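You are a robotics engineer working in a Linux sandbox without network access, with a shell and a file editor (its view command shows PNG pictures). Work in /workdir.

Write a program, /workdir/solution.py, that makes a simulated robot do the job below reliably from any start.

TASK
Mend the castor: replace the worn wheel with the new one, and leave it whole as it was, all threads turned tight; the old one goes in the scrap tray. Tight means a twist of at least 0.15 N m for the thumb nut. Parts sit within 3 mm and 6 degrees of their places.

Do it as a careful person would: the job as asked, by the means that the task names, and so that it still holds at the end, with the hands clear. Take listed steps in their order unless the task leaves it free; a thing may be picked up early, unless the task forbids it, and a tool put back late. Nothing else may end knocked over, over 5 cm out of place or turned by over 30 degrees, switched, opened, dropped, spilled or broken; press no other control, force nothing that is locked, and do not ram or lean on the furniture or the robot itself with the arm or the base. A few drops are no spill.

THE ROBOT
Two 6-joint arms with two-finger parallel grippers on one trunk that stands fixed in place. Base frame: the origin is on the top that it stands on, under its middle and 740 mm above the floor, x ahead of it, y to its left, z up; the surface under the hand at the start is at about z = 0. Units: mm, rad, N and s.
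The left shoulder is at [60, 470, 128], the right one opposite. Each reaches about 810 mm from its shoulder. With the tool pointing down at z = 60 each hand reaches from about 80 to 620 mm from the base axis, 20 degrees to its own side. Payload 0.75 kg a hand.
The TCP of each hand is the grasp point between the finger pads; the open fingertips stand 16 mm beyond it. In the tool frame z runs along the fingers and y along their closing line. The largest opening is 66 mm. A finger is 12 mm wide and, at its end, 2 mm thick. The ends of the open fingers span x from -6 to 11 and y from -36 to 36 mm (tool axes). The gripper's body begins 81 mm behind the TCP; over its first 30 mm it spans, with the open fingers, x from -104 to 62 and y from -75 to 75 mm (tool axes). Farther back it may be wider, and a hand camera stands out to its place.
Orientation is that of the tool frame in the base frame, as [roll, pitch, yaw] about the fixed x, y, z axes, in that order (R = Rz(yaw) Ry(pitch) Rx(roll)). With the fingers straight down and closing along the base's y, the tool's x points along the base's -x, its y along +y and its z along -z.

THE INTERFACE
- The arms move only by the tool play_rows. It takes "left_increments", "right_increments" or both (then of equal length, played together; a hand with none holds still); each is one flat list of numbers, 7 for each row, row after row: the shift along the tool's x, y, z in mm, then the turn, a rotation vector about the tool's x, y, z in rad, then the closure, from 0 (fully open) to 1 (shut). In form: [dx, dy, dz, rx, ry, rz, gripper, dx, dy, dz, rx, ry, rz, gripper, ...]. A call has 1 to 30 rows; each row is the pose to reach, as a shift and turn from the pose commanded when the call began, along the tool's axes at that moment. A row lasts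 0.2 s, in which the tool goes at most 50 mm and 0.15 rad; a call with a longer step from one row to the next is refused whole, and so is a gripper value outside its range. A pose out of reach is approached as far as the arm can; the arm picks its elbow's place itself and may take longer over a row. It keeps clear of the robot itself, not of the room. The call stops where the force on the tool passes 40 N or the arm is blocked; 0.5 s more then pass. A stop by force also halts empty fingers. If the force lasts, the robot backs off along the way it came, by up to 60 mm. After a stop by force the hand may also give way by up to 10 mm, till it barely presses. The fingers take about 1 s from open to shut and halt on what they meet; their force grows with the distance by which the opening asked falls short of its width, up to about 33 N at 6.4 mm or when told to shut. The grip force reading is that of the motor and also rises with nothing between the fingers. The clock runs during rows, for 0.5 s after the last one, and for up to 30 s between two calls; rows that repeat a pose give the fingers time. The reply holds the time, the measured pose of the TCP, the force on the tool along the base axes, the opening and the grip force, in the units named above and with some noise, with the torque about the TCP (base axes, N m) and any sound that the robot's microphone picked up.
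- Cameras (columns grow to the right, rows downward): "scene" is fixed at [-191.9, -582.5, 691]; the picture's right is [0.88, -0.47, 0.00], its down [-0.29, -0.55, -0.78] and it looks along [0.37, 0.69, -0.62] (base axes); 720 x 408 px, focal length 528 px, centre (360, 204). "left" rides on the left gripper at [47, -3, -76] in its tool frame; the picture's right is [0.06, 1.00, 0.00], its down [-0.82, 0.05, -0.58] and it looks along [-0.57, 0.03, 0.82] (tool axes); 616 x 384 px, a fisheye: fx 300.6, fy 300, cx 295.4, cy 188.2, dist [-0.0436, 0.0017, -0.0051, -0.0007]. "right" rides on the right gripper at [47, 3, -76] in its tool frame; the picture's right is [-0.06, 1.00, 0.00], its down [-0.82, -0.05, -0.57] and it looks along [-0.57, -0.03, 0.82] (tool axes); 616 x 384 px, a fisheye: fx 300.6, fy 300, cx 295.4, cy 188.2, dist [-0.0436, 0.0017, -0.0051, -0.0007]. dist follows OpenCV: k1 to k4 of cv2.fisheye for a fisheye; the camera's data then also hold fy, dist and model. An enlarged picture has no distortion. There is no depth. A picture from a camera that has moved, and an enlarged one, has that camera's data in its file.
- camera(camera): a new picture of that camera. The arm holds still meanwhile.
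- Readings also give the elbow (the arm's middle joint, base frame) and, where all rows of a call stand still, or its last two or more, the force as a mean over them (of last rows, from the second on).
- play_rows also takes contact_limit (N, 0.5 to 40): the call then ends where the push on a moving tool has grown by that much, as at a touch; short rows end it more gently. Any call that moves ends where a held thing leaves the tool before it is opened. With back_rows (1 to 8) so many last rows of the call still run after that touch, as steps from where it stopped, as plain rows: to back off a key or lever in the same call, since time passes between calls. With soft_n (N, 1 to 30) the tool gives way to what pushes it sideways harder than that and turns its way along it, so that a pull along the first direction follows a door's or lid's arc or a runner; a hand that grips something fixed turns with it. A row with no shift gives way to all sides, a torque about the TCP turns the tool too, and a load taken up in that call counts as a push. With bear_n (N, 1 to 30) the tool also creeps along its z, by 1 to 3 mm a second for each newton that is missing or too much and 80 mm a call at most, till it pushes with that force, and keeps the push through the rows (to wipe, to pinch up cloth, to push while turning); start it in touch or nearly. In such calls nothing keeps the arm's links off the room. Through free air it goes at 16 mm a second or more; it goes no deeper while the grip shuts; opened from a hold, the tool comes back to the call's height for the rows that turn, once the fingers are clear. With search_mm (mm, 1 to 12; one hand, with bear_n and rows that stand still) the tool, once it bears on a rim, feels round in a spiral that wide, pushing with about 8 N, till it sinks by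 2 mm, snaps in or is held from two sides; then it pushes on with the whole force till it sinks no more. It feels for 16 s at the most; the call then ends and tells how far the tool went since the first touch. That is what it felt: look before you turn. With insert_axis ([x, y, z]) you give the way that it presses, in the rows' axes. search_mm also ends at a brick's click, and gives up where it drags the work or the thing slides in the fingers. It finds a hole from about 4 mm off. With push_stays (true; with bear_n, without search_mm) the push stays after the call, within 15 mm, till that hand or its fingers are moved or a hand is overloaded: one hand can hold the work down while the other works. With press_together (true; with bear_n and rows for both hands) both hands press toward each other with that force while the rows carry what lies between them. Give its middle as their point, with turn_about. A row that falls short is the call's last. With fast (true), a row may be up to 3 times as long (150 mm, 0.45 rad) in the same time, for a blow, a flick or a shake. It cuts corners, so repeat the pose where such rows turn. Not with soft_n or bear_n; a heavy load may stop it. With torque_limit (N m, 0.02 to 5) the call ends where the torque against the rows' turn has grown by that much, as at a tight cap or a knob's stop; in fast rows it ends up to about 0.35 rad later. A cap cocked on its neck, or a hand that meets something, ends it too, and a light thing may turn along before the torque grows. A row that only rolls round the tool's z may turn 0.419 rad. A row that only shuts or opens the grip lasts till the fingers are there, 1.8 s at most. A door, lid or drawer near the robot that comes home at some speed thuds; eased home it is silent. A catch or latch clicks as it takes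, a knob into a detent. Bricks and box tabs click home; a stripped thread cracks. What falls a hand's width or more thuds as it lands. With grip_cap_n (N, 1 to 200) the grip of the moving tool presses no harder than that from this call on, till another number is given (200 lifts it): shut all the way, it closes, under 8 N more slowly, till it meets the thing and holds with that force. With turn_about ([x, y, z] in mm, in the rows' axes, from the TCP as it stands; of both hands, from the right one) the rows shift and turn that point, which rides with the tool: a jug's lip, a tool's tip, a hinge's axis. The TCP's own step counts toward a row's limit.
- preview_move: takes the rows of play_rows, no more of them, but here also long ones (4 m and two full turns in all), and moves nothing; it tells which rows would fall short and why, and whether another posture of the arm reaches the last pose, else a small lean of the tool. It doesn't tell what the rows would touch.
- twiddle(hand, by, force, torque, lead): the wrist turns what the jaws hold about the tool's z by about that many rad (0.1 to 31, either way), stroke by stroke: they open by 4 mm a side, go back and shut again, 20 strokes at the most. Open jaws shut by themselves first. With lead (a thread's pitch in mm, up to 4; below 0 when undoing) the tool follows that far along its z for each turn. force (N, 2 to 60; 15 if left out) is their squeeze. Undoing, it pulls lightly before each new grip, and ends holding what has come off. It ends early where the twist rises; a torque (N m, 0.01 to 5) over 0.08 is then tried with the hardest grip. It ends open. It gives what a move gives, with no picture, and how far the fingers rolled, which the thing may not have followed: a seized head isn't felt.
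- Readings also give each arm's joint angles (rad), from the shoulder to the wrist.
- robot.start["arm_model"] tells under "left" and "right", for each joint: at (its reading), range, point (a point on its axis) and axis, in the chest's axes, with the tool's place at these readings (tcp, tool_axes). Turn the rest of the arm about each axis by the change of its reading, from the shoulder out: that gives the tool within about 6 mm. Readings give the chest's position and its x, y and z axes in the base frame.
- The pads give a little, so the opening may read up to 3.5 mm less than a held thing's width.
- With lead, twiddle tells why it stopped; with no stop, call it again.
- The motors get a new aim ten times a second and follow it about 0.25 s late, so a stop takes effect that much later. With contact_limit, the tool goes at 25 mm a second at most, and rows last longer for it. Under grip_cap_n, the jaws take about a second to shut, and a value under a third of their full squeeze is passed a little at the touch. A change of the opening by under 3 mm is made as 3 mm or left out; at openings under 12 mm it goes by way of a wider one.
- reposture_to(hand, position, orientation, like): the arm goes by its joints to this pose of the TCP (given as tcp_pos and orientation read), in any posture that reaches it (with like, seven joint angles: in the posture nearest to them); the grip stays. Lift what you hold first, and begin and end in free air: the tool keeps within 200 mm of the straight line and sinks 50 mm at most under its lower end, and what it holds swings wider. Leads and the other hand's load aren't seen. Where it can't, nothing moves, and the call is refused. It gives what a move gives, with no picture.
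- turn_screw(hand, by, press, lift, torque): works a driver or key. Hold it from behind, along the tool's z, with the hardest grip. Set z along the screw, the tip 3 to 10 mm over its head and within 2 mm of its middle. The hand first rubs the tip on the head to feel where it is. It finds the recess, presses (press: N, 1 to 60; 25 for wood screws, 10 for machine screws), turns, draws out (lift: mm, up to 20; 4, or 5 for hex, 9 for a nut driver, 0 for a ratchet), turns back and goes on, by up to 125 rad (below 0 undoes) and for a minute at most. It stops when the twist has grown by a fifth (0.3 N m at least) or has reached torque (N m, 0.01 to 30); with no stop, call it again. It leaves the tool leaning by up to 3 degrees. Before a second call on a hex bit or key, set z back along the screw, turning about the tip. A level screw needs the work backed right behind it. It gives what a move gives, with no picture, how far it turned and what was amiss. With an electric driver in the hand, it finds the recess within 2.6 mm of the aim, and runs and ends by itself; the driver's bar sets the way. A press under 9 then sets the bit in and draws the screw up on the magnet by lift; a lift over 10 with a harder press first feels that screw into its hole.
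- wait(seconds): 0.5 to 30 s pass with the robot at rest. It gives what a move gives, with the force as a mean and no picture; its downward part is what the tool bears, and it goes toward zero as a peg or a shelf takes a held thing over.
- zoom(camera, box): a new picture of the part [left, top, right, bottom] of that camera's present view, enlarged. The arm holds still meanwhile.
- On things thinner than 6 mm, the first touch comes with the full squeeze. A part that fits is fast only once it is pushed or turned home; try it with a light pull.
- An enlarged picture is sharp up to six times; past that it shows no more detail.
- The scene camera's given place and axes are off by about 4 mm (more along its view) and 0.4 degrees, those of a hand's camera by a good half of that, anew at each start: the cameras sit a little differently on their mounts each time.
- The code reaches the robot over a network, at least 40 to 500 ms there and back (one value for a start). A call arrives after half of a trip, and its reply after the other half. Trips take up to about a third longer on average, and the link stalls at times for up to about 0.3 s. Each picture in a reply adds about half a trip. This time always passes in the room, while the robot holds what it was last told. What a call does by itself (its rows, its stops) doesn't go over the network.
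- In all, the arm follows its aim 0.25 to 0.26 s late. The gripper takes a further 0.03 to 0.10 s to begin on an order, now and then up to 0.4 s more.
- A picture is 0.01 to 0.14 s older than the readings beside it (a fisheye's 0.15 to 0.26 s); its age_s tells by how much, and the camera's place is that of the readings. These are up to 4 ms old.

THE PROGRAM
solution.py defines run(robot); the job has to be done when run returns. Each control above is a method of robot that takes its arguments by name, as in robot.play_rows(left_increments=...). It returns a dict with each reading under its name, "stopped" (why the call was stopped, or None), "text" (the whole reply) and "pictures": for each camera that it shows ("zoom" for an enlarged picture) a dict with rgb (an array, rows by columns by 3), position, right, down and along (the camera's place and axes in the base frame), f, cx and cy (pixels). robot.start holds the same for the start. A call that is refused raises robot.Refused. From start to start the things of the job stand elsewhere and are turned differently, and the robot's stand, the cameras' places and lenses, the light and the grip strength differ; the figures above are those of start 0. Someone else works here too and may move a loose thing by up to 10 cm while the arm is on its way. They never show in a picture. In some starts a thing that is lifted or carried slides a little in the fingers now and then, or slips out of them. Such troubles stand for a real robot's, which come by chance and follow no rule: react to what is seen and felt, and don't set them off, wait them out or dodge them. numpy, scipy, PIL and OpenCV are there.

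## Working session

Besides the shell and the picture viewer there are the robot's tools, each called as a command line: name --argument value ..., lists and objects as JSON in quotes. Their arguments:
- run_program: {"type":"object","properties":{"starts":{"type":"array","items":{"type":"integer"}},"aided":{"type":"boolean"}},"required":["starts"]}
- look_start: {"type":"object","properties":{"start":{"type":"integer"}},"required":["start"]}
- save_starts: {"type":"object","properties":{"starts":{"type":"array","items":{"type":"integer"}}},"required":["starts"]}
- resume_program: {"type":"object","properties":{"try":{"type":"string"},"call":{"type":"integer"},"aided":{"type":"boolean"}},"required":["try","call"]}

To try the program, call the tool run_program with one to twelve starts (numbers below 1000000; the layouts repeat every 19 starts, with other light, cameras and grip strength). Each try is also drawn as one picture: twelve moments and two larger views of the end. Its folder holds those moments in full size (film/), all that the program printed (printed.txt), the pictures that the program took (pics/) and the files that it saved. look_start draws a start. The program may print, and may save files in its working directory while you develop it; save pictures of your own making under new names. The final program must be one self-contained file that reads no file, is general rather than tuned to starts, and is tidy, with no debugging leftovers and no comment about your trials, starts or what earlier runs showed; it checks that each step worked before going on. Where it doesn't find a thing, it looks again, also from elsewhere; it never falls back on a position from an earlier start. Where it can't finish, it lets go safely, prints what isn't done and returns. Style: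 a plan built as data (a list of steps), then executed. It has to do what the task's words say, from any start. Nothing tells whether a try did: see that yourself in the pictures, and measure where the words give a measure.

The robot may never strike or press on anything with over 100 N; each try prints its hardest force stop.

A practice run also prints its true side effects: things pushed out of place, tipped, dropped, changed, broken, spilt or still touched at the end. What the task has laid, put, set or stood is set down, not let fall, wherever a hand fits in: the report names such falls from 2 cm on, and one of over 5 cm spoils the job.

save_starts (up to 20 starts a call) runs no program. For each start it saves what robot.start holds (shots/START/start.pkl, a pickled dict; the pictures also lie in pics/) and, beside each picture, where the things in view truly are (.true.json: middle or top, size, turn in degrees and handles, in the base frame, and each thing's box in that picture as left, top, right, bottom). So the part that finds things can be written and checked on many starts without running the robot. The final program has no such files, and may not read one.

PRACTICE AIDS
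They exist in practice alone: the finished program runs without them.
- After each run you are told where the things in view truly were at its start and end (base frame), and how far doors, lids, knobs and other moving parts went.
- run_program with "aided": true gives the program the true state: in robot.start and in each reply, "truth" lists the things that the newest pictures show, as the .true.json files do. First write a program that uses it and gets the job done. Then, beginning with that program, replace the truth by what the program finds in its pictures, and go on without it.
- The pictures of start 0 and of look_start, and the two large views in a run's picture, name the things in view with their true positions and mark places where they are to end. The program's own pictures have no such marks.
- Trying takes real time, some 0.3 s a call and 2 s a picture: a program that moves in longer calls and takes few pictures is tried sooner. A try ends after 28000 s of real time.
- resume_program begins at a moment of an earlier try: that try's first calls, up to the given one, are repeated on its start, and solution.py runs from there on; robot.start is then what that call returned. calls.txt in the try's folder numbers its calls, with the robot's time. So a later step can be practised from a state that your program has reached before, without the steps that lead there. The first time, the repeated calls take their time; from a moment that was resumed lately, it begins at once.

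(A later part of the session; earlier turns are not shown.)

```bash
cd /workdir; cat src/a*.py
```

```text
"""Mend a trolley castor: replace its worn wheel and put it together again.

The castor is clamped in a jig with its axle upright. On the axle sit, from below, the wheel,
a spacer, a thumb nut and a cap. PLAN, at the end of the file, lists the steps of the job.
Units are mm, rad and N, in the robot's base frame.
"""
from dataclasses import dataclass, field, replace
from typing import Callable

import cv2
import numpy as np
from scipy.spatial.transform import Rotation

# ---------------------------------------------------------------------------- geometry

UP = np.array([0., 0., 1.])
FINGERS_DOWN = np.diag([-1., 1., -1.])


def rotation(vector):
    vector = np.asarray(vector, float)
    return Rotation.from_rotvec(vector.reshape(-1, 3)).as_matrix().reshape(vector.shape + (3,))


def rotation_vector(matrix):
    return Rotation.from_matrix(matrix).as_rotvec()


def about(axis, angle):
    return rotation(np.multiply.outer(angle, axis))


def attitude(yaw, lean):
    """Tool axes with a level closing line. A positive lean brings the camera more overhead."""
    return about(UP, yaw) @ about([0., 1., 0.], lean) @ FINGERS_DOWN


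def turned(matrix, vector):
    return (matrix @ np.asarray(vector, float)[..., None])[..., 0]


def angle_between(first, second, axis):
    """The turn about the axis that takes the first direction towards the second."""
    def dot(a, b):
        return np.sum(a * b, -1)
    return np.arctan2(dot(np.cross(first, second), axis),
                      dot(first, second) - dot(first, axis) * dot(second, axis))


def wrapped(angle):
    return (angle + np.pi) % (2 * np.pi) - np.pi


def length(vector):
    return np.linalg.norm(vector, axis=-1)


def apart(first, second):
    """The level distance between two places."""
    return length(np.asarray(first)[..., :2] - np.asarray(second)[..., :2])


def at_height(place, height):
    return np.array([place[0], place[1], height], float)


def grid(*values):
    return np.stack(np.meshgrid(*values, indexing='ij'), -1).reshape(-1, len(values)).astype(float)


def ring(radius, height, count=48, middle=(0, 0)):
    angles = np.arange(count) * 2 * np.pi / count
    return np.c_[middle[0] + radius * np.cos(angles), middle[1] + radius * np.sin(angles),
                 np.full(count, float(height))]


def rim(xs, ys, height, count=5):
    """Points along the sides of a level rectangle."""
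    return np.r_[grid(np.linspace(*xs, count), ys, [height]),
                 grid(xs, np.linspace(*ys, count)[1:-1], [height])]


def placed(points, stand):
    """Points of a thing in the base frame. A stand is its x, y and yaw on the bench."""
    stand = np.asarray(stand, float)
    return points @ about(UP, stand[..., 2]).swapaxes(-1, -2) + (stand * [1, 1, 0])[..., None, :]


def seen_from(points, stand):
    """Points of the base frame in the frame of a thing."""
    return (points - stand * [1, 1, 0]) @ about(UP, stand[2])


def signed_distance(gaps):
    """The distance to a solid, from how far a point is beyond its sides; negative inside."""
    return length(np.maximum(gaps, 0)) + np.minimum(gaps.max(-1), 0)


def box_distance(points, low, high):
    return signed_distance(np.maximum(low - points, points - high))


def post_distance(points, middle, radius, top):
    return signed_distance(np.stack([apart(points, middle) - radius, points[..., 2] - top], -1))


# ---------------------------------------------------------------------------- colours

@dataclass(frozen=True)
class Colour:
    """A range of colours in a picture that is balanced to make the bench white."""
    hue: float
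    hue_span: float
    saturation: tuple
    chroma: float = -1.
    brightest: float = 9.

    def likeness(self, rgb):
        """From 0 to 1: how well each pixel fits."""
        hsv = cv2.cvtColor(np.float32(rgb).reshape(1, -1, 3), cv2.COLOR_RGB2HSV)
        hue, saturation, value = np.moveaxis(hsv.reshape(rgb.shape), -1, 0)
        margins = [(self.hue_span - abs((hue - self.hue + 180) % 360 - 180)) / 10,
                   (saturation - self.saturation[0]) / .3, (self.saturation[1] - saturation) / .2,
                   (saturation * value - self.chroma) / (self.chroma if self.chroma > 0 else .1),
                   (self.brightest - value) / .3]
        return np.clip(np.min(margins, 0) + .5, 0, 1)


GREEN = Colour(134, 35, (.27, 2), .05)
RED = Colour(2, 22, (.36, 2), .26)
BRASS = Colour(40, 17, (.3, 2), .11)
YELLOW = Colour(48, 9, (.45, 2), .2)
BLUE = Colour(219, 20, (.38, 2), .06)
DARK = Colour(0, 200, (-1, .55), brightest=.53)


@dataclass(frozen=True)
class Edge:
    """How an outline shows. Both are functions of the colours inside and outside of it."""
    contrast: Callable
    sides: Callable


def rise(shade):
    return lambda inner, outer: shade(outer) - shade(inner)


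def any_change(inner, outer):
    return 2 * length(outer - inner)


def edge_of(colour):
    return Edge(any_change, lambda inner, outer: colour.likeness(inner) > .3)


def hole_in(colour):
    return Edge(any_change, lambda inner, outer: colour.likeness(outer) > .3)


def blueness(rgb):
    return (rgb[..., 2] - rgb[..., 0]) / (rgb[..., 2] + rgb[..., 0] + .05)


PLATE_EDGE = Edge(rise(lambda rgb: rgb[..., 0]), lambda inner, outer:
                  (blueness(inner) > .06) & (blueness(outer) < .08) & (outer[..., 0] > .5))
BOLT_EDGE = Edge(rise(lambda rgb: -rgb[..., 0]), lambda inner, outer:
                 (blueness(outer) > .15) & (blueness(inner) < .12) & (inner[..., 0] > .35))
FINGER_EDGE = Edge(rise(lambda rgb: rgb.mean(-1)), lambda inner, outer:
                   (inner.mean(-1) < .55) & (outer.mean(-1) > inner.mean(-1) + .25))
TRAY_EDGE = Edge(rise(lambda rgb: -YELLOW.likeness(rgb)), lambda inner, outer:
                 (YELLOW.likeness(inner) > .5) & (YELLOW.likeness(outer) < .5))

# ---------------------------------------------------------------------------- the things


@dataclass(frozen=True)
class Part:
    """A round part. Its place is the point under its middle, at the height of its underside."""
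    name: str
    radius: float
    height: float
    seat: float          # the height of its place on the axle
    grip: float          # how far over its place the fingertips hold it
    colour: Colour
    profile: tuple       # (radius, height) of the rings that bound its coloured region
    bore: float = 0.     # the radius of the hole in that region
    top: tuple = field(default=(0., 0., 1.), compare=False)      # the way in which its top faces

    def facing(self, top):
        return replace(self, top=tuple(top))

    @property
    def on_side(self):
        return abs(self.top[2]) < .1

    @property
    def tall(self):
        return 2 * self.radius if self.on_side else self.height

    @property
    def tips(self):
        return self.radius - 8 if self.on_side else self.grip

    @property
    def outline(self):
        points = np.concatenate([ring(radius, height) for radius, height in self.profile])
        hinge = about(UP, np.arctan2(self.top[1], self.top[0]))[:, 1]
        return (points - UP * self.height / 2) @ about(hinge, np.arccos(self.top[2])).T + UP * self.tall / 2

    @property
    def solids(self):
        """Its outlines in a picture: all round, about its upper face and about the hole in that."""
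        solids = [(self.outline, edge_of(self.colour))]
        if self.bore and not self.on_side:
            solids += [(ring(*self.profile[-1]), edge_of(self.colour))] * (len(self.profile) > 1)
            solids += [(ring(self.bore, self.height, 24), hole_in(self.colour))]
        return solids

    @property
    def opening(self):
        """How far the fingers open to pass it."""
        return min(WIDEST, 2 * self.radius + 16)


CAP = Part('cap', 19.5, 25, 75, 5, GREEN, ((19.8, 0), (19.7, 20.9), (17, 22), (6, 25)))
NUT = Part('thumb nut', 12.3, 11, 82, 3, BRASS, ((12.6, 0), (12.6, 11)), 4.2)
SPACER = Part('spacer', 15, 8, 74, 1, DARK, ((15.2, 0), (15.2, 8)), 4.4)
WORN_WHEEL = Part('worn wheel', 28.5, 22, 52, 5, DARK, ((25.6, 0), (28.9, 4), (28.9, 18), (25.6, 22)))
NEW_WHEEL = Part('new wheel', 28.5, 22, 52, 5, RED, ((20.1, 22),), 7.4)

AXLE_TOP = 95.
THREAD_TOP = 90.     # the place of the nut where it leaves the thread
PITCH = 1.25

# The jig's frame has its origin under the axle and its x towards the clamp.
PLATE = np.array([[-44.6, -59.75, 0], [114.8, 59.75, 5.3]])
CLAMP = np.array([[66.6, -29.6, 48.7], [97.5, 29.6, 59.7]])
PILLAR = np.array([[62., -30., 0.], [98., 30., 65.]])
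STEM = np.array([[25., -16., 0.], [66., 16., 57.]])
BOLTS = grid([-32.9, 103.1], [-48, 48])
JIG_SOLIDS = ([(grid(*PLATE.T), PLATE_EDGE), (grid(*CLAMP.T), PLATE_EDGE)]
              + [(ring(5.73, 10.15, 6, bolt), BOLT_EDGE) for bolt in BOLTS]
              + [(ring(5.8, 64.1, 6, bolt), BOLT_EDGE) for bolt in grid([82.1], [-20, 20])])

TRAY = np.array([[-65., -80., 0.], [65., 80., 40.]])
TRAY_FLOOR = 4.
TRAY_SOLIDS = [(np.concatenate([ring(12, height, 16, corner * (TRAY[1, :2] - inset))
                                for corner in grid([-1, 1], [-1, 1])
                                for height, inset in ((0, 16), (40, 12))]), TRAY_EDGE)]

# The leaflet's frame has its origin at the middle of its front edge and its x to the back.
LEAFLET_SLOPE = np.radians(60)
LEAFLET = np.array([[0., -210., 0.], [195., 210., 265.]])


def on_leaflet(*blots):
    """Points in drawings on the leaflet, each given by its place on the sheet and its radius."""
    flat = np.concatenate([ring(radius, 0, 6, (up, across)) for across, up, radius in blots])
    return flat @ about([0., 1., 0.], LEAFLET_SLOPE)


# A pattern lists points of a thing, a colour, and a weight for showing that colour there.
JIG_PATTERN = [(rim((-38, 106), (-52, 52), 5, 6), BLUE, 1.),
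               (grid([70, 81, 92], [-8, 0, 8], [60]), BLUE, .3),
               (rim((-56, 124), (-70, 70), 0, 6), BLUE, -1.),
               (ring(12, 65, 8), BLUE, -.4),
               (np.r_[ring(15, 92, 8), ring(7, 98, 4)], GREEN, .4)]
TRAY_PATTERN = [(np.r_[rim((-52, 52), (-67, 67), 30, 6), grid([-25, 25], [-35, 0, 35], [20])], YELLOW, 1.),
                (rim((-80, 80), (-95, 95), 20, 6), YELLOW, -.7)]
LEAFLET_PATTERN = [(on_leaflet((116, 125, 7), (47, 103, 17), (165, 90, 9), (-126, 35, 11)), GREEN, .6),
                   (on_leaflet((67, 224, 10)), RED, .15),
                   (on_leaflet((-186, 258, 6), (-150, 207, 8)), BRASS, .25)]

WORK_AREA = np.array([[-60., -450.], [520., 450.]])

# The robot's trunk and the feet of its arms, as posts: middle, radius and top.
ROBOT_POSTS = [((0, 0), 52, 115), ((-25, 0), 42, 400), ((60, 470), 100, 130), ((60, -470), 100, 130)]


def leaflet_distance(points, stand):
    own = seen_from(points, stand)
    before_sheet = own[..., 2] * np.cos(LEAFLET_SLOPE) - own[..., 0] * np.sin(LEAFLET_SLOPE)
    return np.maximum(box_distance(own, *LEAFLET), before_sheet)


def tray_distance(points, stand):
    """The distance to the tray's walls."""
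    own = seen_from(points, stand)
    return np.maximum(box_distance(own, *TRAY), (TRAY[1, :2] - 8 - abs(own[..., :2])).min(-1))


WIDEST = 66.
PINCH = np.array([1., 0., 11.])     # where the fingers take a part, in the tool's frame


def fingertips(opening):
    """The end of each finger, in the tool's frame."""
    half = np.r_[grid([-2.2, 7.7], [0, 1.7], [16.5]), grid([-5.7, 11.7], [0, 11.4], [-4])]
    return [(half + [0, opening / 2, 0]) * [1, side, 1] for side in (-1, 1)]


def fingers(opening):
    """Each whole finger, in the tool's frame."""
    root = np.r_[grid([-10, 16], [0, 24], [-28]), grid([-15, 21], [0, 38], [-52])] + [0, opening / 2, 0]
    return [np.r_[tip, root * [1, side, 1]] for tip, side in zip(fingertips(opening), (-1, 1))]


def hand_points(opening, point, axes):
    """Points all over the hand at some poses."""
    body = [grid(np.linspace(-104, 62, 6), np.linspace(-75, 75, 7), [-81]),
            grid([-115, -25, 65], [-75, 0, 75], [-140]), grid([30, 62], [-20, 20], [-64])]
    return point[..., None, :] + (np.concatenate(fingers(opening) + body) - PINCH) @ axes.swapaxes(-1, -2)


def tips_below(axes):
    """How far the fingers reach below the pinch point."""
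    return -((np.concatenate(fingertips(0)) - PINCH) @ axes.swapaxes(-1, -2))[..., 2].min(-1)


def pinch_for(part, place, axes):
    """The pinch point that holds a part at a place."""
    return place + np.multiply.outer(part.tips + tips_below(axes), UP)
```

```bash
cd /workdir; cat src/b.py
```

```text
# ---------------------------------------------------------------------------- pictures

class View:
    """A picture without distortion and the place of its camera."""

    def __init__(self, picture):
        self.focal = picture['f']
        self.centre = np.array([picture['cx'], picture['cy']])
        self.position = np.array(picture['position'], float)
        self.axes = Rotation.from_matrix(
            np.array([picture['right'], picture['down'], picture['along']], float).T).as_matrix()
        rgb = np.float32(picture['rgb'])
        pixels = cv2.GaussianBlur(rgb, (0, 0), 2)[::4, ::4].reshape(-1, 3)
        brightness = pixels.mean(1)
        saturation = np.ptp(pixels, axis=1) / (brightness + 1)
        plain = saturation <= max(.3, np.percentile(saturation, 10))
        plain &= brightness >= .6 * np.percentile(brightness[plain], 90)
        self.image = cv2.GaussianBlur(rgb / np.maximum(np.median(pixels[plain], 0), 1), (0, 0), 1)
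        self.open = np.zeros(rgb.shape[:2], np.uint8)
        self.open[2:-2, 2:-2] = 1

    def project(self, points, position=None, axes=None):
        own = ((points - (self.position if position is None else position))
               @ (self.axes if axes is None else axes))
        return self.centre + self.focal * own[..., :2] / np.maximum(own[..., 2:], 1.)

    def at_height(self, pixel, height):
        """The point at this height that the pixel shows."""
        ray = self.axes @ np.append((pixel - self.centre) / self.focal, 1)
        return self.position + ray * (height - self.position[2]) / min(ray[2], -1e-3)

    def hide(self, points, margin=0):
        """Leave out what a convex solid covers."""
        hull = cv2.convexHull(np.int32(self.project(points)))
        cv2.fillConvexPoly(self.open, hull, 0)
        if margin:
            cv2.polylines(self.open, [hull], True, 0, 2 * margin)

    def mask(self, colour):
        return colour.likeness(self.image) * self.open

    def colours(self, pixels):
        return cv2.remap(self.image, np.float32(pixels), None, cv2.INTER_LINEAR,
                         borderMode=cv2.BORDER_REPLICATE)

    def shows(self, pixels):
        return looked_up(self.open, pixels) > 0


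def looked_up(image, pixels):
    columns, rows = np.moveaxis(np.int32(np.clip(pixels + .5, 0, np.array(image.shape[1::-1]) - 1)), -1, 0)
    return image[rows, columns]


def best_stand(views, pattern, low, high):
    """The stand between two bounds at which a pattern fits the pictures best, and its score."""
    masks = [{colour: view.mask(colour) for _, colour, _ in pattern} for view in views]

    def scores(stands):
        total = np.zeros(len(stands))
        for points, colour, weight in pattern:
            shown = [looked_up(mask[colour], view.project(placed(points, stands)))
                     for view, mask in zip(views, masks)]
            total += weight * np.max(shown, 0).mean(1)
        return total

    steps = np.array([12., 12., .13])
    stands = grid(*[np.arange(a, b + step / 2, step) for a, b, step in zip(low, high, steps)])
    coarse = np.concatenate([scores(some) for some in np.array_split(stands, len(stands) // 4000 + 1)])
    nearby = grid(*[np.linspace(-1, 1, 7)] * 3) * steps
    stands = np.concatenate([stand + nearby for stand in stands[np.argsort(-coarse)[:6]]])
    fine = scores(stands)
    best = (fine > fine.max() - .02) & (abs(stands - stands[fine.argmax()]) < 2 * steps).all(1)
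    return stands[best].mean(0), fine.max()


def outline_of(pixels):
    """Samples along the hull of some pixels: the two corners each lies between, it, and its normal."""
    first = cv2.convexHull(np.float32(pixels), returnPoints=False)[:, 0]
    second = np.roll(first, -1)
    sides = pixels[second] - pixels[first]
    lengths = np.maximum(length(sides), 1e-6)
    run = np.append(0, np.cumsum(lengths))
    count = int(np.clip(run[-1] / 4, 24, 400))
    along = (np.arange(count) + .5) * run[-1] / count
    side = np.searchsorted(run, along) - 1
    samples = pixels[first[side]] + sides[side] * ((along - run[side]) / lengths[side])[:, None]
    normals = sides[side, ::-1] * [1, -1] / lengths[side, None]
    normals *= np.sign(np.sum(normals * (samples - pixels[first].mean(0)), 1))[:, None]
    return first[side], second[side], samples, normals


def edges_near(view, samples, normals, edge, reach):
    """For each sample of an outline: whether an edge crosses its normal, and where."""
    side = int(np.clip(np.ptp(samples, axis=0).max() / 8, 2, 4))
    offsets = np.arange(-reach - side - 1, reach + side + 2.)
    pixels = samples[:, None] + offsets[:, None] * normals[:, None]
    across = 1.5 * normals[:, None, ::-1] * [1, -1]
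    colours = sum(view.colours(pixels + k * across) for k in (-1, 0, 1)) / 3
    slope = np.pad(edge.contrast(colours[:, :-2], colours[:, 2:]) / 2, ((0, 0), (1, 1)))
    shown = view.shows(pixels)
    k = np.arange(side + 1, len(offsets) - side - 1)
    peaks = ((slope[:, k] >= slope[:, k - 1]) & (slope[:, k] > slope[:, k + 1]) & (slope[:, k] > .03)
             & edge.sides(colours[:, k - side], colours[:, k + side])
             & shown[:, k - side] & shown[:, k + side])
    score = peaks * slope[:, k] * np.exp(-.5 * (offsets[k] / reach) ** 2)
    best, rows = k[score.argmax(1)], np.arange(len(samples))
    before, peak, after = (slope[rows, best + step] for step in (-1, 0, 1))
    shift = np.clip(.5 * (before - after) / np.minimum(before - 2 * peak + after, -1e-9), -1, 1)
    return score.max(1) > 0, samples + (offsets[best] + shift)[:, None] * normals


def derivatives(function, values):
    base = function(values)
    return np.stack([(function(values + nudge) - base) / 1e-4 for nudge in np.eye(len(values)) * 1e-4], 1)


@dataclass
class Fit:
    values: np.ndarray
    covariance: np.ndarray
    support: float       # the share of the outlines that lies on edges of the picture


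def fit_outlines(view, solids, project, expected, covariance, reaches, start=None, tolerance=1.5):
    """Adjust some values till the outlines of convex solids lie on the picture's edges.

    project(values) gives the pixels of all the solids' corners. The edges are sought within
    each of the reaches in turn, and weighed against what was expected of the values.
    """
    values = np.array(expected if start is None else start, float)
    prior = np.linalg.inv(covariance)
    bounds = np.cumsum([0] + [len(points) for points, _ in solids])
    for reach in reaches:
        corners = project(values)
        matches = []
        for (_, edge), begin, end in zip(solids, bounds, bounds[1:]):
            first, second, samples, normals = outline_of(corners[begin:end])
            matches.append((first + begin, second + begin, view.shows(samples),
                            *edges_near(view, samples, normals, edge, reach)))
        first, second, shown, found, edges = (np.concatenate(column) for column in zip(*matches))
        first, second, edges = first[found], second[found], edges[found]

        def misses(pixels):
            side, to_edge = pixels[second] - pixels[first], edges - pixels[first]
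            return (side[:, 0] * to_edge[:, 1] - side[:, 1] * to_edge[:, 0]) / np.maximum(length(side), 1e-6)

        miss = misses(corners)
        slopes = derivatives(lambda nudged: misses(project(nudged)), values)
        step = np.zeros(len(values))
        for width in (4, 2, 1, 1, 1):
            scale = max(tolerance / 2, reach / 6) * width
            weights = (1 + ((miss + slopes @ step) / scale) ** 2) ** -2 / max(2, scale) ** 2
            information = prior + slopes.T @ (slopes * weights[:, None])
            step = -np.linalg.solve(information, slopes.T @ (weights * miss) + prior @ (values - expected))
        values = values + step
    support = np.sum(abs(miss + slopes @ step) < 2 * tolerance) / max(shown.sum(), .7 * len(shown))
    return Fit(values, np.linalg.inv(information), support)


def fit_stand(view, solids, stand, reach):
    """Refine the stand of a thing on the bench."""
    points = np.concatenate([points for points, _ in solids])
    pixels = int(np.ceil(reach * view.focal / length(view.position - at_height(stand, 0))))
    return fit_outlines(view, solids, lambda values: view.project(placed(points, values)), stand,
                        np.diag([reach, reach, .15]) ** 2, (pixels + 3, pixels // 2 + 3, 3), tolerance=2.)


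def best_shift(view, solids, shifts, costs):
    """The shift of some solids that lays their outlines on edges best, for what it costs."""
    totals, count = 0, 0
    for points, edge in solids:
        first, second, samples, normals = (column[::2] for column in outline_of(view.project(points)))
        ends = view.project(points[first])
        pixels = view.project((points[first] + points[second]) / 2 + shifts[:, None])
        pixels += samples - (ends + view.project(points[second])) / 2
        inner, outer = view.colours(pixels - 2 * normals), view.colours(pixels + 2 * normals)
        strengths = np.minimum(edge.contrast(inner, outer) / .3, 1) * edge.sides(inner, outer)
        totals, count = totals + np.where(view.shows(pixels), strengths, .3).sum(1), count + len(samples)
    return shifts[np.argmax(totals / count - costs)]


def fit_part(view, part, place, spread, yaw=0., hinge=UP, turn=.2):
    """Refine a part's place and its turn about a hinge.

    spread tells how far off the place may be, along axes at the given yaw.
    """
    middle = UP * part.tall / 2
    points = np.concatenate([points for points, _ in part.solids]) - middle
    axes = about(UP, yaw)
    covariance = np.diag([0, 0, 0, turn ** 2])
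    covariance[:3, :3] = axes @ np.diag(spread) ** 2 @ axes.T
    scale = view.focal / length(view.position - place)
    steps = np.maximum(np.array([2, 2, 5]) / scale, np.array(spread) / 5)
    shifts = grid(*[np.arange(-n, n + 1) for n in np.round(2.4 * np.array(spread) / steps)]) * steps
    shift = best_shift(view, [(corners + place, edge) for corners, edge in part.solids], shifts @ axes.T,
                       .02 * length(shifts / spread) ** 2)

    def project(values):
        return view.project((points @ about(hinge, values[3]).T + middle) + values[:3])

    return fit_outlines(view, part.solids, project, np.append(place, 0), covariance, (5, 4, 3),
                        np.append(place + shift, 0), tolerance=max(1.2, .6 * scale))


def sightings(view, part, supports):
    """Fits of the part to every blot of its colour that is of about its size, each with the part as it lies.

    supports lists heights at which a part could rest, each with a test of where. A small part is
    also tried on its side where it doesn't fit well lying flat.
    """
    mask = cv2.morphologyEx(np.uint8(view.mask(part.colour) > .5), cv2.MORPH_OPEN, np.ones((3, 3)))
    _, _, stats, middles = cv2.connectedComponentsWithStats(mask)

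    def tried(lying, area, middle, height, holds):
        points = lying.outline
        place = at_height(view.at_height(middle, height + points[:, 2].mean()), height)
        expected = cv2.contourArea(cv2.convexHull(np.float32(view.project(points + place))))
        if not (.3 * expected < area < 2.2 * expected and holds(place)):
            return []
        fit = fit_part(view, lying, place, (6, 6, 1.5))
        return [(fit, lying.facing(about(UP, fit.values[3]) @ lying.top) if lying.on_side else lying)]

    fits = []
    for area, middle in zip(stats[1:, cv2.CC_STAT_AREA], middles[1:]):
        for height, holds in supports if area > 15 else ():
            flat = tried(part, area, middle, height, holds)
            fits += flat
            if part.radius < 25 and height < 10 and not any(fit.support > .82 for fit, _ in flat):
                for top in ring(1, 0, 16):
                    fits += tried(part.facing(top), area, middle, height, holds)
    return fits
```

```bash
cd /workdir; cat src/c.py
```

```text
# ---------------------------------------------------------------------------- the arms

class Setback(Exception):
    """A step went wrong, in a way after which it may be tried again."""


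class Chain:
    """The kinematics of an arm with a shoulder, an elbow and a wrist of three joints."""

    JOINTS = [0, 1, 3, 4, 5, 6]
    INWARD_SWING = 1.34      # the shoulder turns no farther towards the trunk

    def __init__(self, model, chest):
        self.rest, self.range, self.points, axes = (
            np.array(model[key], float)[self.JOINTS] for key in ('at', 'range', 'point', 'axis'))
        self.range[0, 1] = self.INWARD_SWING
        self.points += chest
        self.axes = axes / length(axes)[:, None]
        self.tcp = np.array(model['tcp']) + chest
        self.tool = Rotation.from_matrix(np.array(model['tool_axes']).T).as_matrix()
        self.shoulder, elbow, wrist = self.points[[1, 2, 4]]
        self.upper_arm, self.forearm = elbow - self.shoulder, wrist - elbow
        self.wrist = self.tool.T @ (wrist - self.tcp)
        self.span = length(self.upper_arm) + length(self.forearm)

    def forward(self, joints):
        """The TCP and the tool's axes."""
        axes, shift = np.eye(3), np.zeros(3)
        for axis, point, angle in zip(self.axes, self.points, np.moveaxis(joints - self.rest, -1, 0)):
            pivot = axes @ point + shift
            axes = axes @ about(axis, angle)
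            shift = pivot - axes @ point
        return axes @ self.tcp + shift, axes @ self.tool

    def inverse(self, tcp, axes):
        """The joints with the elbow up, and how much of the arm's span is left over."""
        swing, pitch, _, twist, bend, roll = self.axes
        reach = tcp + axes @ self.wrist - self.shoulder
        upper, fore = length(self.upper_arm), length(self.forearm)
        base = angle_between(self.upper_arm + self.forearm, reach, swing)
        elbow = (np.arccos(np.clip((length(reach) ** 2 - upper ** 2 - fore ** 2) / (2 * upper * fore), -1, 1))
                 - angle_between(self.upper_arm, self.forearm, pitch))
        shoulder = angle_between(self.upper_arm + about(pitch, elbow) @ self.forearm,
                                 turned(about(swing, -base), reach), pitch)
        hand = about(pitch, -shoulder - elbow) @ about(swing, -base) @ axes @ self.tool.T
        bent = np.arccos(np.clip(hand @ roll @ twist, -1, 1)) - angle_between(twist, roll, bend)
        twisted = angle_between(about(bend, bent) @ roll, hand @ roll, twist)
        rolled = angle_between(bend, about(bend, -bent) @ about(twist, -twisted) @ hand @ bend, roll)
        joints = np.stack([base, shoulder, elbow, twisted, bent, rolled], -1)
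        return wrapped(joints + self.rest), self.span - length(reach)


class Link:
    """The calls to the robot, its newest readings and the sounds that it has heard."""

    def __init__(self, robot):
        self.robot = robot
        self.readings = robot.start
        self.sounds = []

    def call(self, name, **arguments):
        reply = getattr(self.robot, name)(**arguments)
        if 'left_tcp_pos' in reply:
            self.readings = reply
        self.sounds += [line for line in reply['text'].splitlines() if line.startswith('heard')]
        return reply

    def heard(self, sound):
        return any(sound in line for line in self.sounds)


def eased(steps):
    """Shares of a way that begins and ends gently and nowhere goes faster than that many steps would."""
    count = int(np.ceil(steps)) + 2
    speeds = np.minimum(np.minimum(np.arange(1, count + 1), np.arange(count, 0, -1)), 2)
    return np.cumsum(speeds) / speeds.sum()


class Arm:
    """An arm with its hand and camera. A pose is the pinch point and the tool's axes.

    The readings are off by the joints' offsets, the camera's turn and shift on its mount, and the
    shift of the jig from where the scene camera saw it. Pictures of the jig tell these errors.
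    """

    ERRORS = np.r_[.03, .02, .03, .06, .05, .07, [.007] * 3, [2.5] * 3, 25, 25, 4]
    DRIFT = np.r_[[.0004] * 3, [.001] * 3, [0] * 6, [.3] * 3]
    FRICTION = np.array([2, 3, 4.5, 1.5, 2.5, 1.5]) * 1e-3   # how far each joint trails its aim,
    FRICTION_BY_REACH = np.array([0, 2.2e-5, 0, 0, 0, 0])    # and how much more for each mm of reach
    LEAST_MOVE = np.array([.6, 2.5, 1, .6, .6, .6]) * 1e-3   # a joint doesn't turn back for less
    ROW_TURN = .135
    NEAR_VIEW = [150, 0, 450, 300]
    WIDE_VIEW = [100, 0, 500, 320]

    def __init__(self, link, side):
        self.link, self.side = link, side
        start = link.robot.start
        self.chain = Chain(start['arm_model'][side], np.array(start['chest position']))
        self.errors = np.zeros(len(self.ERRORS))
        self.covariance = np.diag(self.ERRORS ** 2)
        self.aim = self.joints
        self.heading = np.zeros(6)   # the way in which each joint turned last
        self.pushing = False
        self.closure = 0.
        self.held = None         # the part in the fingers
        self.hold = None         # its place from the pinch point, in the tool's axes
        self.lean = 0.           # the lean at which it is level

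    # ---- readings

    def read(self, name):
        return np.array(self.link.readings[f'{self.side}_{name}'], float)

    @property
    def read_pose(self):
        return self.read('tcp_pos'), Rotation.from_euler('xyz', self.read('orientation')).as_matrix()

    @property
    def joints(self):
        return self.chain.inverse(*self.read_pose)[0]

    @property
    def opening(self):
        return float(self.read('gripper_width'))

    @property
    def pose(self):
        return self.pose_at(self.joints, self.errors)

    @property
    def load(self):
        """The place of the part in the fingers."""
        point, axes = self.pose
        return point + axes @ self.hold

    @property
    def wrist_twist(self):
        """The torque on the last joint against a clockwise turn."""
        return -self.read('moment') @ self.read_pose[1][:, 2]

    def yaw(self, near):
        """The hand's turn about the upright, within half a turn of a given one."""
        across = self.pose[1][:, 1]
        return near + wrapped(np.arctan2(-across[0], across[1]) - near)

    def pose_at(self, joints, errors):
        tcp, axes = self.chain.forward(joints + errors[:6])
        return tcp + axes @ PINCH + errors[12:], axes

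    def solve(self, point, axes):
        """The joint readings for a pose, and by about how many mm it is within reach."""
        joints, spare = self.chain.inverse(point - self.errors[12:] - axes @ PINCH, axes)
        joints = wrapped(joints - self.errors[:6])
        play = np.minimum(joints - self.chain.range[:, 0], self.chain.range[:, 1] - joints)
        return joints, np.minimum(spare - 10, (play * [400, 200, 200, 100, 100, 100]).min(-1) - 5)

    def grips(self, part):
        return abs(self.opening - (2 * part.radius - .6)) < 2.6

    # ---- moves

    def play(self, rows, **options):
        """Play rows of shifts and turns. Returns whether the robot stopped them."""
        rows = np.c_[rows, np.full(len(rows), self.closure)]
        reply = self.link.call('play_rows', **{f'{self.side}_increments': rows.ravel().tolist()}, **options)
        tcp, axes = self.chain.forward(self.aim)
        self.aim = self.chain.inverse(tcp + axes @ rows[-1, :3], axes @ rotation(rows[-1, 3:6]))[0]
        stopped = bool(reply['stopped']) or 'out of reach' in reply['text']
        if stopped or 'bear_n' in options:
            self.aim, self.heading = self.joints, np.zeros(6)
        if self.held and not self.grips(self.held):
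            part, self.held = self.held, None
            raise Setback(f'the {part.name} is no longer in the fingers')
        if stopped and not options:
            raise Setback(f'the {self.side} hand was stopped on its way')
        return stopped

    def lead(self, joints):
        """How far the aim has to be ahead of the joints to overcome their friction."""
        reach = apart(self.chain.forward(joints)[0], self.chain.shoulder)
        return self.heading * (self.FRICTION + reach * self.FRICTION_BY_REACH)

    def follow(self, path, touching=False, **options):
        """Go along a path of joint readings. In touch with something, the arm keeps its push."""
        passed, aims = self.joints, [self.aim]
        for joints in [*path, path[-1]]:
            moved = abs(joints - passed) > self.LEAST_MOVE
            self.heading = np.where(moved, np.sign(joints - passed), self.heading)
            passed = np.where(moved, joints, passed)
            aim = joints + self.lead(joints)
            tcps, turns = self.chain.forward(np.array([aims[-1], aim]))
            rows = 1 + int(max(length(tcps[1] - tcps[0]) / 48, length(rotation_vector(turns[0].T @ turns[1])) / .146))
            aims += list(np.linspace(aims[-1], aim, rows + 1)[1:])
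        self.pushing = touching
        for some in np.array_split(np.array(aims[1:]), (len(aims) - 2) // 22 + 1):
            tcp, axes = self.chain.forward(self.aim)
            tcps, turns = self.chain.forward(some)
            if self.play(np.c_[(tcps - tcp) @ axes, rotation_vector(axes.T @ turns)], **options):
                return True
        if not touching:
            self.aim = self.joints + self.lead(self.joints)
        return False

    def line(self, start, end, step):
        """The joint readings along the straight way between two poses."""
        turn = rotation_vector(end[1] @ start[1].T)
        steps = max(length(end[0] - start[0]) / step, length(turn) / self.ROW_TURN * 2)
        shares = eased(steps) if steps > 1 else np.ones(1)
        return self.solve(start[0] + np.outer(shares, end[0] - start[0]),
                          rotation(np.outer(shares, turn)) @ start[1])[0]

    def route(self, point, axes, height, level):
        """The joint readings along a way that rises to a height, crosses there and comes down.

        With level, the hand does not tilt on the way; that needs more room in the joints.
        """
        step = 18 if self.held else 32
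        here, own_axes = self.pose
        begin, end = (at_height(place, max(place[2], height)) for place in (here, point))
        first, last = self.solve(begin, own_axes)[0], self.solve(end, axes)[0]

        def poses(shares):
            points, turns = self.pose_at(first + np.outer(shares, last - first), self.errors)
            points[:, 2] = begin[2] + shares * (end[2] - begin[2])
            upright = turned(turns, own_axes[2] + np.outer(shares, axes[2] - own_axes[2]))
            return points, rotation(np.cross(upright, UP) * level) @ turns

        points, turns = poses(np.linspace(0, 1, 21))
        pace = np.maximum(length(np.diff(points, axis=0)) / step,
                          length(rotation_vector(turns[1:] @ turns[:-1].swapaxes(1, 2))) / self.ROW_TURN)
        return np.r_[self.line((here, own_axes), (begin, own_axes), step),
                     self.solve(*poses(eased(20 * pace.max())))[0], self.line((end, axes), (point, axes), step)]

    def glide(self, point, axes=None, step=10., **options):
        here = self.pose
        return self.follow(self.line(here, (point, here[1] if axes is None else axes), step), **options)

    def trim(self, point):
        """Swing the hand about its wrist, where there is little friction, till it is over a place."""
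        here, axes = self.pose
        lever = axes @ (PINCH - self.chain.wrist)
        turn = np.cross(lever, at_height(point, here[2]) - here) / (lever @ lever)
        self.glide(here + np.cross(turn, lever), rotation(turn) @ axes)

    def settle(self, point, axes, step=10., within=.8):
        """Go to a pose in free air and work off what the joints' friction leaves of the way."""
        for attempt in range(7):
            here, own_axes = self.pose
            if attempt > 1 and length(here - point) > 8:
                raise Setback(f'the {self.side} hand does not get to its place')
            if (abs(here[2] - point[2]) > 1 + within or apart(here, point) > 2 + within
                    or length(rotation_vector(axes @ own_axes.T)) > .025):
                self.glide(point, axes, step)
            elif apart(here, point) > within:
                self.trim(point)
            else:
                return

    def twist(self, start, end, yaws, lean, **options):
        """Turn about the upright through the pinch point, from one yaw to the other."""
        turn = yaws[1] - yaws[0]
        if lean == 0:
            shares = eased(abs(turn) / .4)
            return self.play(np.outer(shares, [0, 0, start[2] - end[2], 0, 0, -turn]), **options)
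        shares = eased(abs(turn) / self.ROW_TURN)
        path, _ = self.solve(start + np.outer(shares, end - start), attitude(yaws[0] + shares * turn, lean))
        return self.follow(path, touching=self.closure == 1, **options)

    def feel_in(self):
        """Bear down lightly and feel round for the way in."""
        self.play(np.zeros((5, 6)), bear_n=4, search_mm=4, insert_axis=(-self.pose[1][2]).tolist())

    def shut(self):
        self.closure = 1.
        self.play(np.zeros((1, 6)))

    def open(self, opening):
        """Stop pushing, then open the fingers."""
        self.held = None
        if self.pushing:
            self.follow([self.joints])
        self.closure = max(0., 1 - opening / WIDEST)
        self.play(np.zeros((1, 6)))

    # ---- the camera

    def picture(self, box):
        """A picture, and a function that gives its camera's place and axes for some errors."""
        view = View(self.link.call('zoom', camera=self.side, box=box)['pictures']['zoom'])
        joints, (tcp, axes) = self.joints, self.read_pose
        offset, turn = axes.T @ (view.position - tcp) - PINCH, axes.T @ view.axes

        def camera(errors):
            point, axes = self.pose_at(joints, errors)
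            return point + axes @ (offset + errors[9:12]), axes @ rotation(errors[6:9]) @ turn

        view.position, view.axes = camera(self.errors)
        return view, camera

    def look(self, box=NEAR_VIEW, jig=None, search=False):
        """A picture with empty fingers left out. With the jig's stand, the errors are fitted to it first."""
        view, camera = self.picture(box)
        if jig is not None:
            self.align(view, camera, jig, search)
            view.position, view.axes = camera(self.errors)
        if not self.held:
            self.hide_fingers(view)
        return view

    def hide_fingers(self, view):
        point, axes = self.pose
        for finger in fingers(self.opening):
            view.hide(point + (finger - PINCH) @ axes.T, margin=3)

    def align(self, view, camera, jig, search):
        """Fit the errors to the outlines of the jig and of the fingertips.

        A search begins afresh, allows for large errors and needs the cap to be on the castor.
        """
        joints = self.joints
        solids = JIG_SOLIDS + [(CAP.outline + CAP.seat * UP, edge_of(GREEN))] * search
        corners = placed(np.concatenate([points for points, _ in solids]), jig)
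        tips = [] if self.held else fingertips(self.opening)

        def project(errors):
            point, axes = self.pose_at(joints, errors)
            points = np.concatenate([corners] + [point + (tip - PINCH) @ axes.T for tip in tips])
            return view.project(points, *camera(errors))

        expected, covariance = self.errors, self.covariance + np.diag(self.DRIFT ** 2)
        start, reaches = self.errors, (10, 5, 3)
        if search:
            stand, score = best_stand([view], JIG_PATTERN, jig - [84, 84, .26], jig + [84, 84, .26])
            if score < .7:
                raise Setback(f'the {self.side} camera does not show the jig')
            expected, covariance = np.zeros(len(self.ERRORS)), np.diag(self.ERRORS ** 2)
            plate = JIG_SOLIDS[0][0]
            miss = (view.project(placed(plate, stand)) - view.project(placed(plate, jig))).ravel()
            slopes = derivatives(lambda errors: project(errors)[:len(plate)].ravel(), self.errors)
            start = start + covariance @ slopes.T @ np.linalg.solve(
                slopes @ covariance @ slopes.T + 100 * np.eye(len(miss)), miss)
            reaches = (30, 20, 12, 6, 3)
        fit = fit_outlines(view, solids + [(tip, FINGER_EDGE) for tip in tips], project,
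                           expected, covariance, reaches, start)
        if fit.support > .15:
            self.errors, self.covariance = fit.values, fit.covariance
        elif search:
            raise Setback(f'the jig is not clear in the {self.side} camera')
```

```bash
cd /workdir; sed -n 1,380p src/d.py
```

```text
# ---------------------------------------------------------------------------- the bench

TRAVEL_HEIGHT = 135.     # of the pinch point; clears the castor and the tray
REST_HEIGHT = 300.       # clears the leaflet as well
LEANS = (0, .15, .3, .45, .6)
# The leans at which a part is taken, and by how much it is then tilted, to make it tip over.
SIDE_TIPS = [(sign * lean, -sign * turn) for sign in (1, -1) for lean, turn in ((.55, 1.1), (.3, 1.), (.1, .85))]
UPSIDE_DOWN_TIPS = [(.7, -1.4), (-.7, 1.4)]
FREE_SPOT = None         # stands for any free place on the bench


@dataclass
class Grasp:
    arm: Arm
    place: np.ndarray
    lean: float
    yaw: float
    cost: float

    @property
    def axes(self):
        return attitude(self.yaw, self.lean)


class Bench:
    """Where things are, and how a hand can get at them."""

    def __init__(self):
        self.jig = self.tray = self.leaflet = None
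        self.places = {}         # where each part was last
        self.lies = {}           # each part as it lay there
        self.unsure = set()      # the parts that may have left that place
        self.blocked = []        # the spots where a hand has met something

    def axle(self, height):
        return at_height(self.jig, height)

    def on_axle(self, place):
        return apart(place, self.jig) < 8

    def in_tray(self, place):
        return self.tray is not None and (abs(seen_from(place, self.tray)[:2]) < TRAY[1, :2] - 8).all()

    def on_plate(self, place):
        return box_distance(seen_from(at_height(place, 1), self.jig), *PLATE) < 0

    def clearance(self, points, place=None):
        """The distance of points from all things but those at or under the given place."""
        own = seen_from(points, self.jig)
        posts = ROBOT_POSTS + [(self.jig, 29, NEW_WHEEL.seat), (self.jig, 4, AXLE_TOP)]
        posts += [(bolt, 6, 10) for bolt in placed(np.c_[BOLTS, np.zeros(len(BOLTS))], self.jig)]
        posts += [(where, part.radius, where[2] + part.height)
                  for part, where in self.places.items() if part not in self.unsure]
        distances = [post_distance(points, *post) for post in posts
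                     if place is None or apart(post[0], place) > 10]
        distances += [box_distance(own, *PILLAR), box_distance(own, *STEM),
                      leaflet_distance(points, self.leaflet)]
        if self.tray is not None:
            distances.append(tray_distance(points, self.tray))
        if place is None or not self.on_plate(place):
            distances.append(box_distance(own, *PLATE))
        return np.min(distances, 0)

    def room(self, arm, part, place, axes):
        """For each attitude of the hand: the mm that it has to spare, in reach and clearance, at a part."""
        pinch = pinch_for(part, place, axes)
        above = np.maximum(pinch, [-np.inf, -np.inf, TRAVEL_HEIGHT])
        return np.min([arm.solve(pinch, axes)[1], arm.solve(above, axes)[1],
                       self.clearance(hand_points(part.opening, pinch, axes), place).min(-1)], 0)

    def grasp(self, arm, part, place, lean, wanted=12, yaws=np.arange(-21, 21) * .15):
        """The best yaw for a part at a place. Its cost is infinite where the hand has no room."""
        room = self.room(arm, part, place, attitude(yaws, lean))
        costs = np.where(room < 0, np.inf, 25 * abs(lean) + 2 * abs(yaws) + 2 * np.maximum(0, wanted - room))
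        return Grasp(arm, place, lean, yaws[costs.argmin()], costs.min())

    def parking(self, arm, part, lean):
        """The grasp that lays a part on a free spot near the jig."""
        spots = self.axle(0) + grid(np.arange(-200, 251, 25), np.arange(-350, 351, 25), [0])
        gaps = [self.clearance(spots + 3 * UP), box_distance(seen_from(spots + 3 * UP, self.tray), *TRAY)]
        gaps += [apart(spots, place) - other.radius - 20 for other, place in self.places.items() if other != part]
        gaps += [apart(spots, place) - 60 for place in self.blocked]
        gap = np.min(gaps, 0) - part.radius
        costs = .1 * apart(spots, self.jig) + np.maximum(0, 40 - gap)
        axes = attitude(np.arange(-3, 3, .3), lean)
        reach = arm.solve(spots[:, None] + 20 * UP, axes)[1].max(1)
        usable = np.nonzero((spots[:, 0] > 70) & (gap > 15) & (reach > 5))[0]
        best = Grasp(arm, None, lean, 0, np.inf)
        for index in usable[np.argsort(costs[usable])]:
            if costs[index] + 25 * abs(lean) > best.cost:
                break
            grasp = self.grasp(arm, part, spots[index], lean, wanted=20)
            grasp.cost += costs[index]
            best = min(best, grasp, key=lambda option: option.cost)
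        return best

    def tipping(self, arms, part, place):
        """Grasps that take a part which is not upright and lay it down so that it tips a quarter turn."""
        takes = []
        for arm in arms:
            for lean, turn in SIDE_TIPS if part.on_side else UPSIDE_DOWN_TIPS:
                yaw = np.arctan2(part.top[1], part.top[0]) + np.pi * (turn > 0)
                choice = {'yaws': wrapped(np.array([yaw]))} if part.on_side else {}
                takes.append((self.grasp(arm, part, place, lean, **choice), lean + turn))
        for take, lean in sorted(takes, key=lambda option: option[0].cost + 40 * abs(option[1])):
            if take.cost < np.inf:
                lay = self.parking(take.arm, part, lean)
                if lay.cost < np.inf:
                    return take, lay
        raise Setback(f'no hand has room to turn the {part.name} over')

    def strokes(self, arm, lean):
        """The widest range of yaws through which this hand can turn the nut."""
        yaws = np.arange(-62, 63) * .08
        good = self.room(arm, NUT, self.axle(NUT.seat), attitude(yaws, lean)) > 3
        runs = [run for run in np.split(yaws[good], np.nonzero(np.diff(yaws[good]) > .1)[0] + 1) if len(run)]
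        if not runs:
            return 0., 0.
        run = max(runs, key=lambda run: min(np.ptp(run), 4.4) - .01 * abs(run).min())
        half = min(np.ptp(run), 4.4) / 2
        middle = np.clip(0, run[0] + half, run[-1] - half)
        return middle - half, middle + half

    def sight(self, view, part):
        """Note where and how the picture shows the part. Returns whether it does.

        Which face is up doesn't show, and is taken to be as expected.
        """
        def in_view(place):
            return ((WORK_AREA[0] < place[:2]).all() and (place[:2] < WORK_AREA[1]).all()
                    and leaflet_distance(np.linspace(view.position, place, 100), self.leaflet).min() > 0)

        def free(place):
            return in_view(place) and self.clearance(place + UP * 12) > part.radius / 3

        supports = [(0, lambda place: free(place) and not self.on_plate(place) and not self.in_tray(place)),
                    (TRAY_FLOOR, self.in_tray),
                    (PLATE[1, 2], lambda place: free(place) and self.on_plate(place))]
        supports += [(height, lambda place: apart(place, self.jig) < WORN_WHEEL.radius)
                     for height in {part.seat, part.seat + 8, SPACER.seat, AXLE_TOP}]
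        self.unsure.add(part)
        expected = np.array(self.lies.get(part, part).top)
        flat = part.facing(UP if expected[2] > -.1 else -UP)
        fits = [(fit, lying) for fit, lying in sightings(view, flat, supports)
                if fit.support > (.8 if lying.on_side else .72)]
        if fits:
            fit, lying = max(fits, key=lambda pair: pair[0].support + .04 * expected @ pair[1].top)
            self.places[part], self.lies[part] = fit.values[:3], lying
            self.unsure.discard(part)
        return bool(fits)


def agreement(view, pattern, stand):
    """The share of a pattern's points in view that show what they should."""
    right = []
    for points, colour, weight in pattern:
        pixels = view.project(placed(points, stand))
        right += list((looked_up(view.mask(colour), pixels[view.shows(pixels)]) > .5) == (weight > 0))
    return np.mean(right) if right else 1.


# ---------------------------------------------------------------------------- the job

class Job:
    """The steps of the job. Each checks its result and can be taken up again after a setback."""

    TIGHT = .3           # the twist that the nut is given: twice what it must have

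    def __init__(self, robot):
        self.link = Link(robot)
        self.arms = [Arm(self.link, side) for side in ('left', 'right')]
        self.bench = Bench()
        self.busy = list(self.arms)      # the arms that are not at rest
        self.working = []                # the arms that reach the castor
        self.nut_height = NUT.seat       # as counted from its turns

    # ---- getting about

    def rest(self, arm):
        if arm in self.busy:
            point = np.array([230., 380. * np.sign(arm.chain.shoulder[1]), REST_HEIGHT])
            self.cross(arm, point, attitude(0, 0))
            self.busy.remove(arm)

    def cross(self, arm, point, axes):
        """Go to a pose by the lowest way that keeps clear of the leaflet."""
        leaflet = self.bench.leaflet

        def room(route):
            points, turns = arm.pose_at(route, arm.errors)
            hands = hand_points(arm.opening, points, turns)
            clearance = np.inf if leaflet is None else leaflet_distance(hands, leaflet).min()
            return min(20, clearance, arm.solve(points, turns)[1].min() + 20)

        heights = [REST_HEIGHT] if leaflet is None else np.linspace(TRAVEL_HEIGHT, REST_HEIGHT, 4)
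        routes = [arm.route(point, axes, height, level) for level in (True, False) for height in heights]
        arm.follow(max(routes, key=lambda route: round(room(route) / 4)))

    def hover(self, arm, place, axes, height=TRAVEL_HEIGHT):
        """Bring a hand over a place, with the other one out of the way."""
        for other in self.arms:
            if other is not arm:
                self.rest(other)
        self.busy = [arm]
        self.cross(arm, at_height(place, height), axes)

    def lift(self, arm):
        point, _ = arm.pose
        if point[2] < TRAVEL_HEIGHT - 8:
            arm.glide(at_height(point, TRAVEL_HEIGHT), step=6 if arm.held else 12)

    def choose(self, part, places, arms=None, leans=LEANS, wanted=12):
        """The grasp at the first place, by a hand and at a lean that suit all the places."""
        best, least = None, np.inf
        for lean in leans:
            for arm in arms or self.working:
                grasps, cost = [], 5 * (arm not in self.busy)
                for place in places:
                    if cost < least:
                        grasps.append(self.bench.parking(arm, part, lean) if place is FREE_SPOT
                                      else self.bench.grasp(arm, part, place, lean, wanted))
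                        cost += grasps[-1].cost
                if cost < least:
                    best, least = grasps[0], cost
        if best is None:
            raise Setback(f'no hand has room for the {part.name}')
        return best

    # ---- finding things

    def scene(self):
        return View(self.link.call('camera', camera='scene')['pictures']['scene'])

    def lookouts(self):
        """Pictures of the bench from one place after another."""
        yield self.scene()
        for arm in self.arms:
            self.rest(arm)
        scene = self.scene()
        yield scene
        size = np.array(scene.open.shape[::-1])
        for pixel in scene.project(grid([110, 300], [0, 260, -260], [0])):
            corner = np.int32(np.clip(pixel - size / 5, 0, size * .6))
            box = np.r_[corner, corner + size * .4].astype(int).tolist()
            yield View(self.link.call('zoom', camera='scene', box=box)['pictures']['zoom'])
        for across in (70, 280):
            for arm in self.arms:
                side = np.sign(arm.chain.shoulder[1])
                point = np.array([250., across * side, REST_HEIGHT])
                for yaw in side * np.array([1.4, 0, -1.5, -3.]):
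                    if not arm.held and arm.solve(point, attitude(yaw, 0))[1] > 0:
                        self.hover(arm, point, attitude(yaw, 0), REST_HEIGHT)
                        yield arm.look(Arm.WIDE_VIEW)

    def find_stand(self, name, pattern, solids, turn, least):
        for view in self.lookouts():
            stand, score = best_stand([view], pattern, [*WORK_AREA[0], -turn], [*WORK_AREA[1], turn])
            if score > least:
                return fit_stand(view, solids, stand, 12).values
        raise Setback(f'the {name} is nowhere to be seen')

    def find_tray(self):
        if self.bench.tray is None:
            self.bench.tray = self.find_stand('scrap tray', TRAY_PATTERN, TRAY_SOLIDS, np.pi / 2, .66)
        return at_height(self.bench.tray, TRAY_FLOOR)

    def find_leaflet(self):
        jig, views = self.bench.jig, []
        for view in self.lookouts():
            view.hide(placed(np.r_[grid(*PLATE.T), ring(30, 105)], jig))
            view.hide(placed(grid(*TRAY.T), self.bench.tray), margin=3)
            views.append(view)
            stand, score = best_stand(views[-2:], LEAFLET_PATTERN, [*(jig[:2] + [90, -250]), -.7],
                                      [*(jig[:2] + [330, 350]), .7])
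            if score > .6:
                return stand
        raise Setback('the leaflet is nowhere to be seen')

    def find(self, part):
        """The place of a part; it is sought first if it may have moved."""
        bench = self.bench
        if part in bench.unsure and not any(bench.sight(view, part) for view in self.near_and_far()):
            if part.colour is not DARK or not bench.on_axle(bench.places[part]):
                raise Setback(f'the {part.name} is nowhere to be seen')
            bench.unsure.discard(part)       # it doesn't show on the dark castor; the fingers will tell
        return bench.places[part]

    def near_and_far(self):
        for arm in self.busy:
            yield arm.look(Arm.WIDE_VIEW)
        yield from self.lookouts()

    def confirm(self, arm, part, place, within):
        """Check in a picture that the part is at a place, and note just where."""
        view = arm.look(jig=self.bench.jig if self.bench.on_axle(place) else None)
        fit = fit_part(view, part, place, (3, 3, 3 if self.bench.on_axle(place) else 1.5))
        if fit.support > .6:
            self.bench.places[part] = fit.values[:3]
            self.bench.unsure.discard(part)
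        elif not self.bench.sight(view, part):
            raise Setback(f'the {part.name} is not in view')
        elif np.dot(self.bench.lies[part].top, part.top) < .9:
            raise Setback(f'the {part.name} does not lie as it was expected to')
        if length(self.bench.places[part] - place) > within:
            raise Setback(f'the {part.name} is not where it was expected')
        return self.bench.places[part]

    # ---- handling parts

    def fetch(self, part, *targets):
        """Have the part upright in a hand that can also bring it to the targets. Returns that arm."""
        for arm in self.arms:
            if arm.held is part:
                return arm
            if arm.held:
                self.put_aside(arm)
        for _ in range(5):
            place = self.find(part)
            lying = self.bench.lies.get(part, part)
            if lying.top[2] > .9:
                return self.pick_up(part, self.choose(part, [place, *targets]))
            self.tip_over(lying, place)
        raise Setback(f'the {part.name} does not come to stand upright')

    def pick_up(self, part, grasp):
        arm, place, on_axle = grasp.arm, grasp.place, self.bench.on_axle(grasp.place)
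        axes = attitude(grasp.yaw, max(grasp.lean, 0))
        over = UP * (part.tall - part.tips)
        self.hover(arm, place, axes)
        arm.open(part.opening)
        for gap in (None, 14):
            if gap:
                arm.settle(pinch_for(part, place, axes) + over + gap * UP, axes, 16, 1.5)
            if on_axle:
                arm.look(jig=self.bench.jig)
            else:
                place = self.confirm(arm, part, place, within=15)
        pinch = pinch_for(part, place, grasp.axes)
        arm.settle(pinch + over + 6 * UP, grasp.axes, within=1.5)
        arm.settle(pinch, grasp.axes, step=4, within=1.)
        arm.shut()
        self.bench.unsure.add(part)
        if not arm.grips(part):
            raise Setback(f'the fingers have not got the {part.name}')
        self.take_hold(arm, part, place, grasp.lean)
        return arm

    def tip_over(self, part, place):
        """Bring a part that is upside down on to its side, or one that is on its side upright."""
        take, lay = self.bench.tipping(self.working, part, place)
        arm = self.pick_up(part, take)
        turn = lay.axes @ take.axes.T
        points = (part.outline + take.axes @ arm.hold) @ turn.T
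        arm.lean, arm.hold = lay.lean, lay.axes.T @ at_height(points.mean(0), points[:, 2].min())
        self.bench.lies[part] = part.facing(turn @ part.top)
        self.hover(arm, lay.place, lay.axes)
        self.touch_down(arm, lay.place, lay.axes)
        arm.open(part.opening)
        self.lift(arm)
        self.hover(arm, lay.place, self.choose(part, [lay.place], [arm]).axes)

    def take_hold(self, arm, part, place, lean):
        point, axes = arm.pose
        arm.held, arm.lean, arm.hold = part, lean, axes.T @ (place - point) * [1, 0, 1]
        self.bench.unsure.add(part)
        self.lift(arm)

    def check_hold(self, arm, view):
        """See how the part sits in the fingers now."""
        part, (point, axes) = arm.held, arm.pose
        yaw = arm.yaw(0)
        hinge = about(UP, yaw)[:, 1]
        fit = fit_part(view, part, arm.load, (2.5, .8, 3), yaw, hinge, turn=.04)
        if fit.support > .3:
            middle = UP * part.tall / 2
            arm.hold = axes.T @ (fit.values[:3] + middle - about(hinge, fit.values[3]) @ middle - point)

    def bring(self, arm, place, axes):
```

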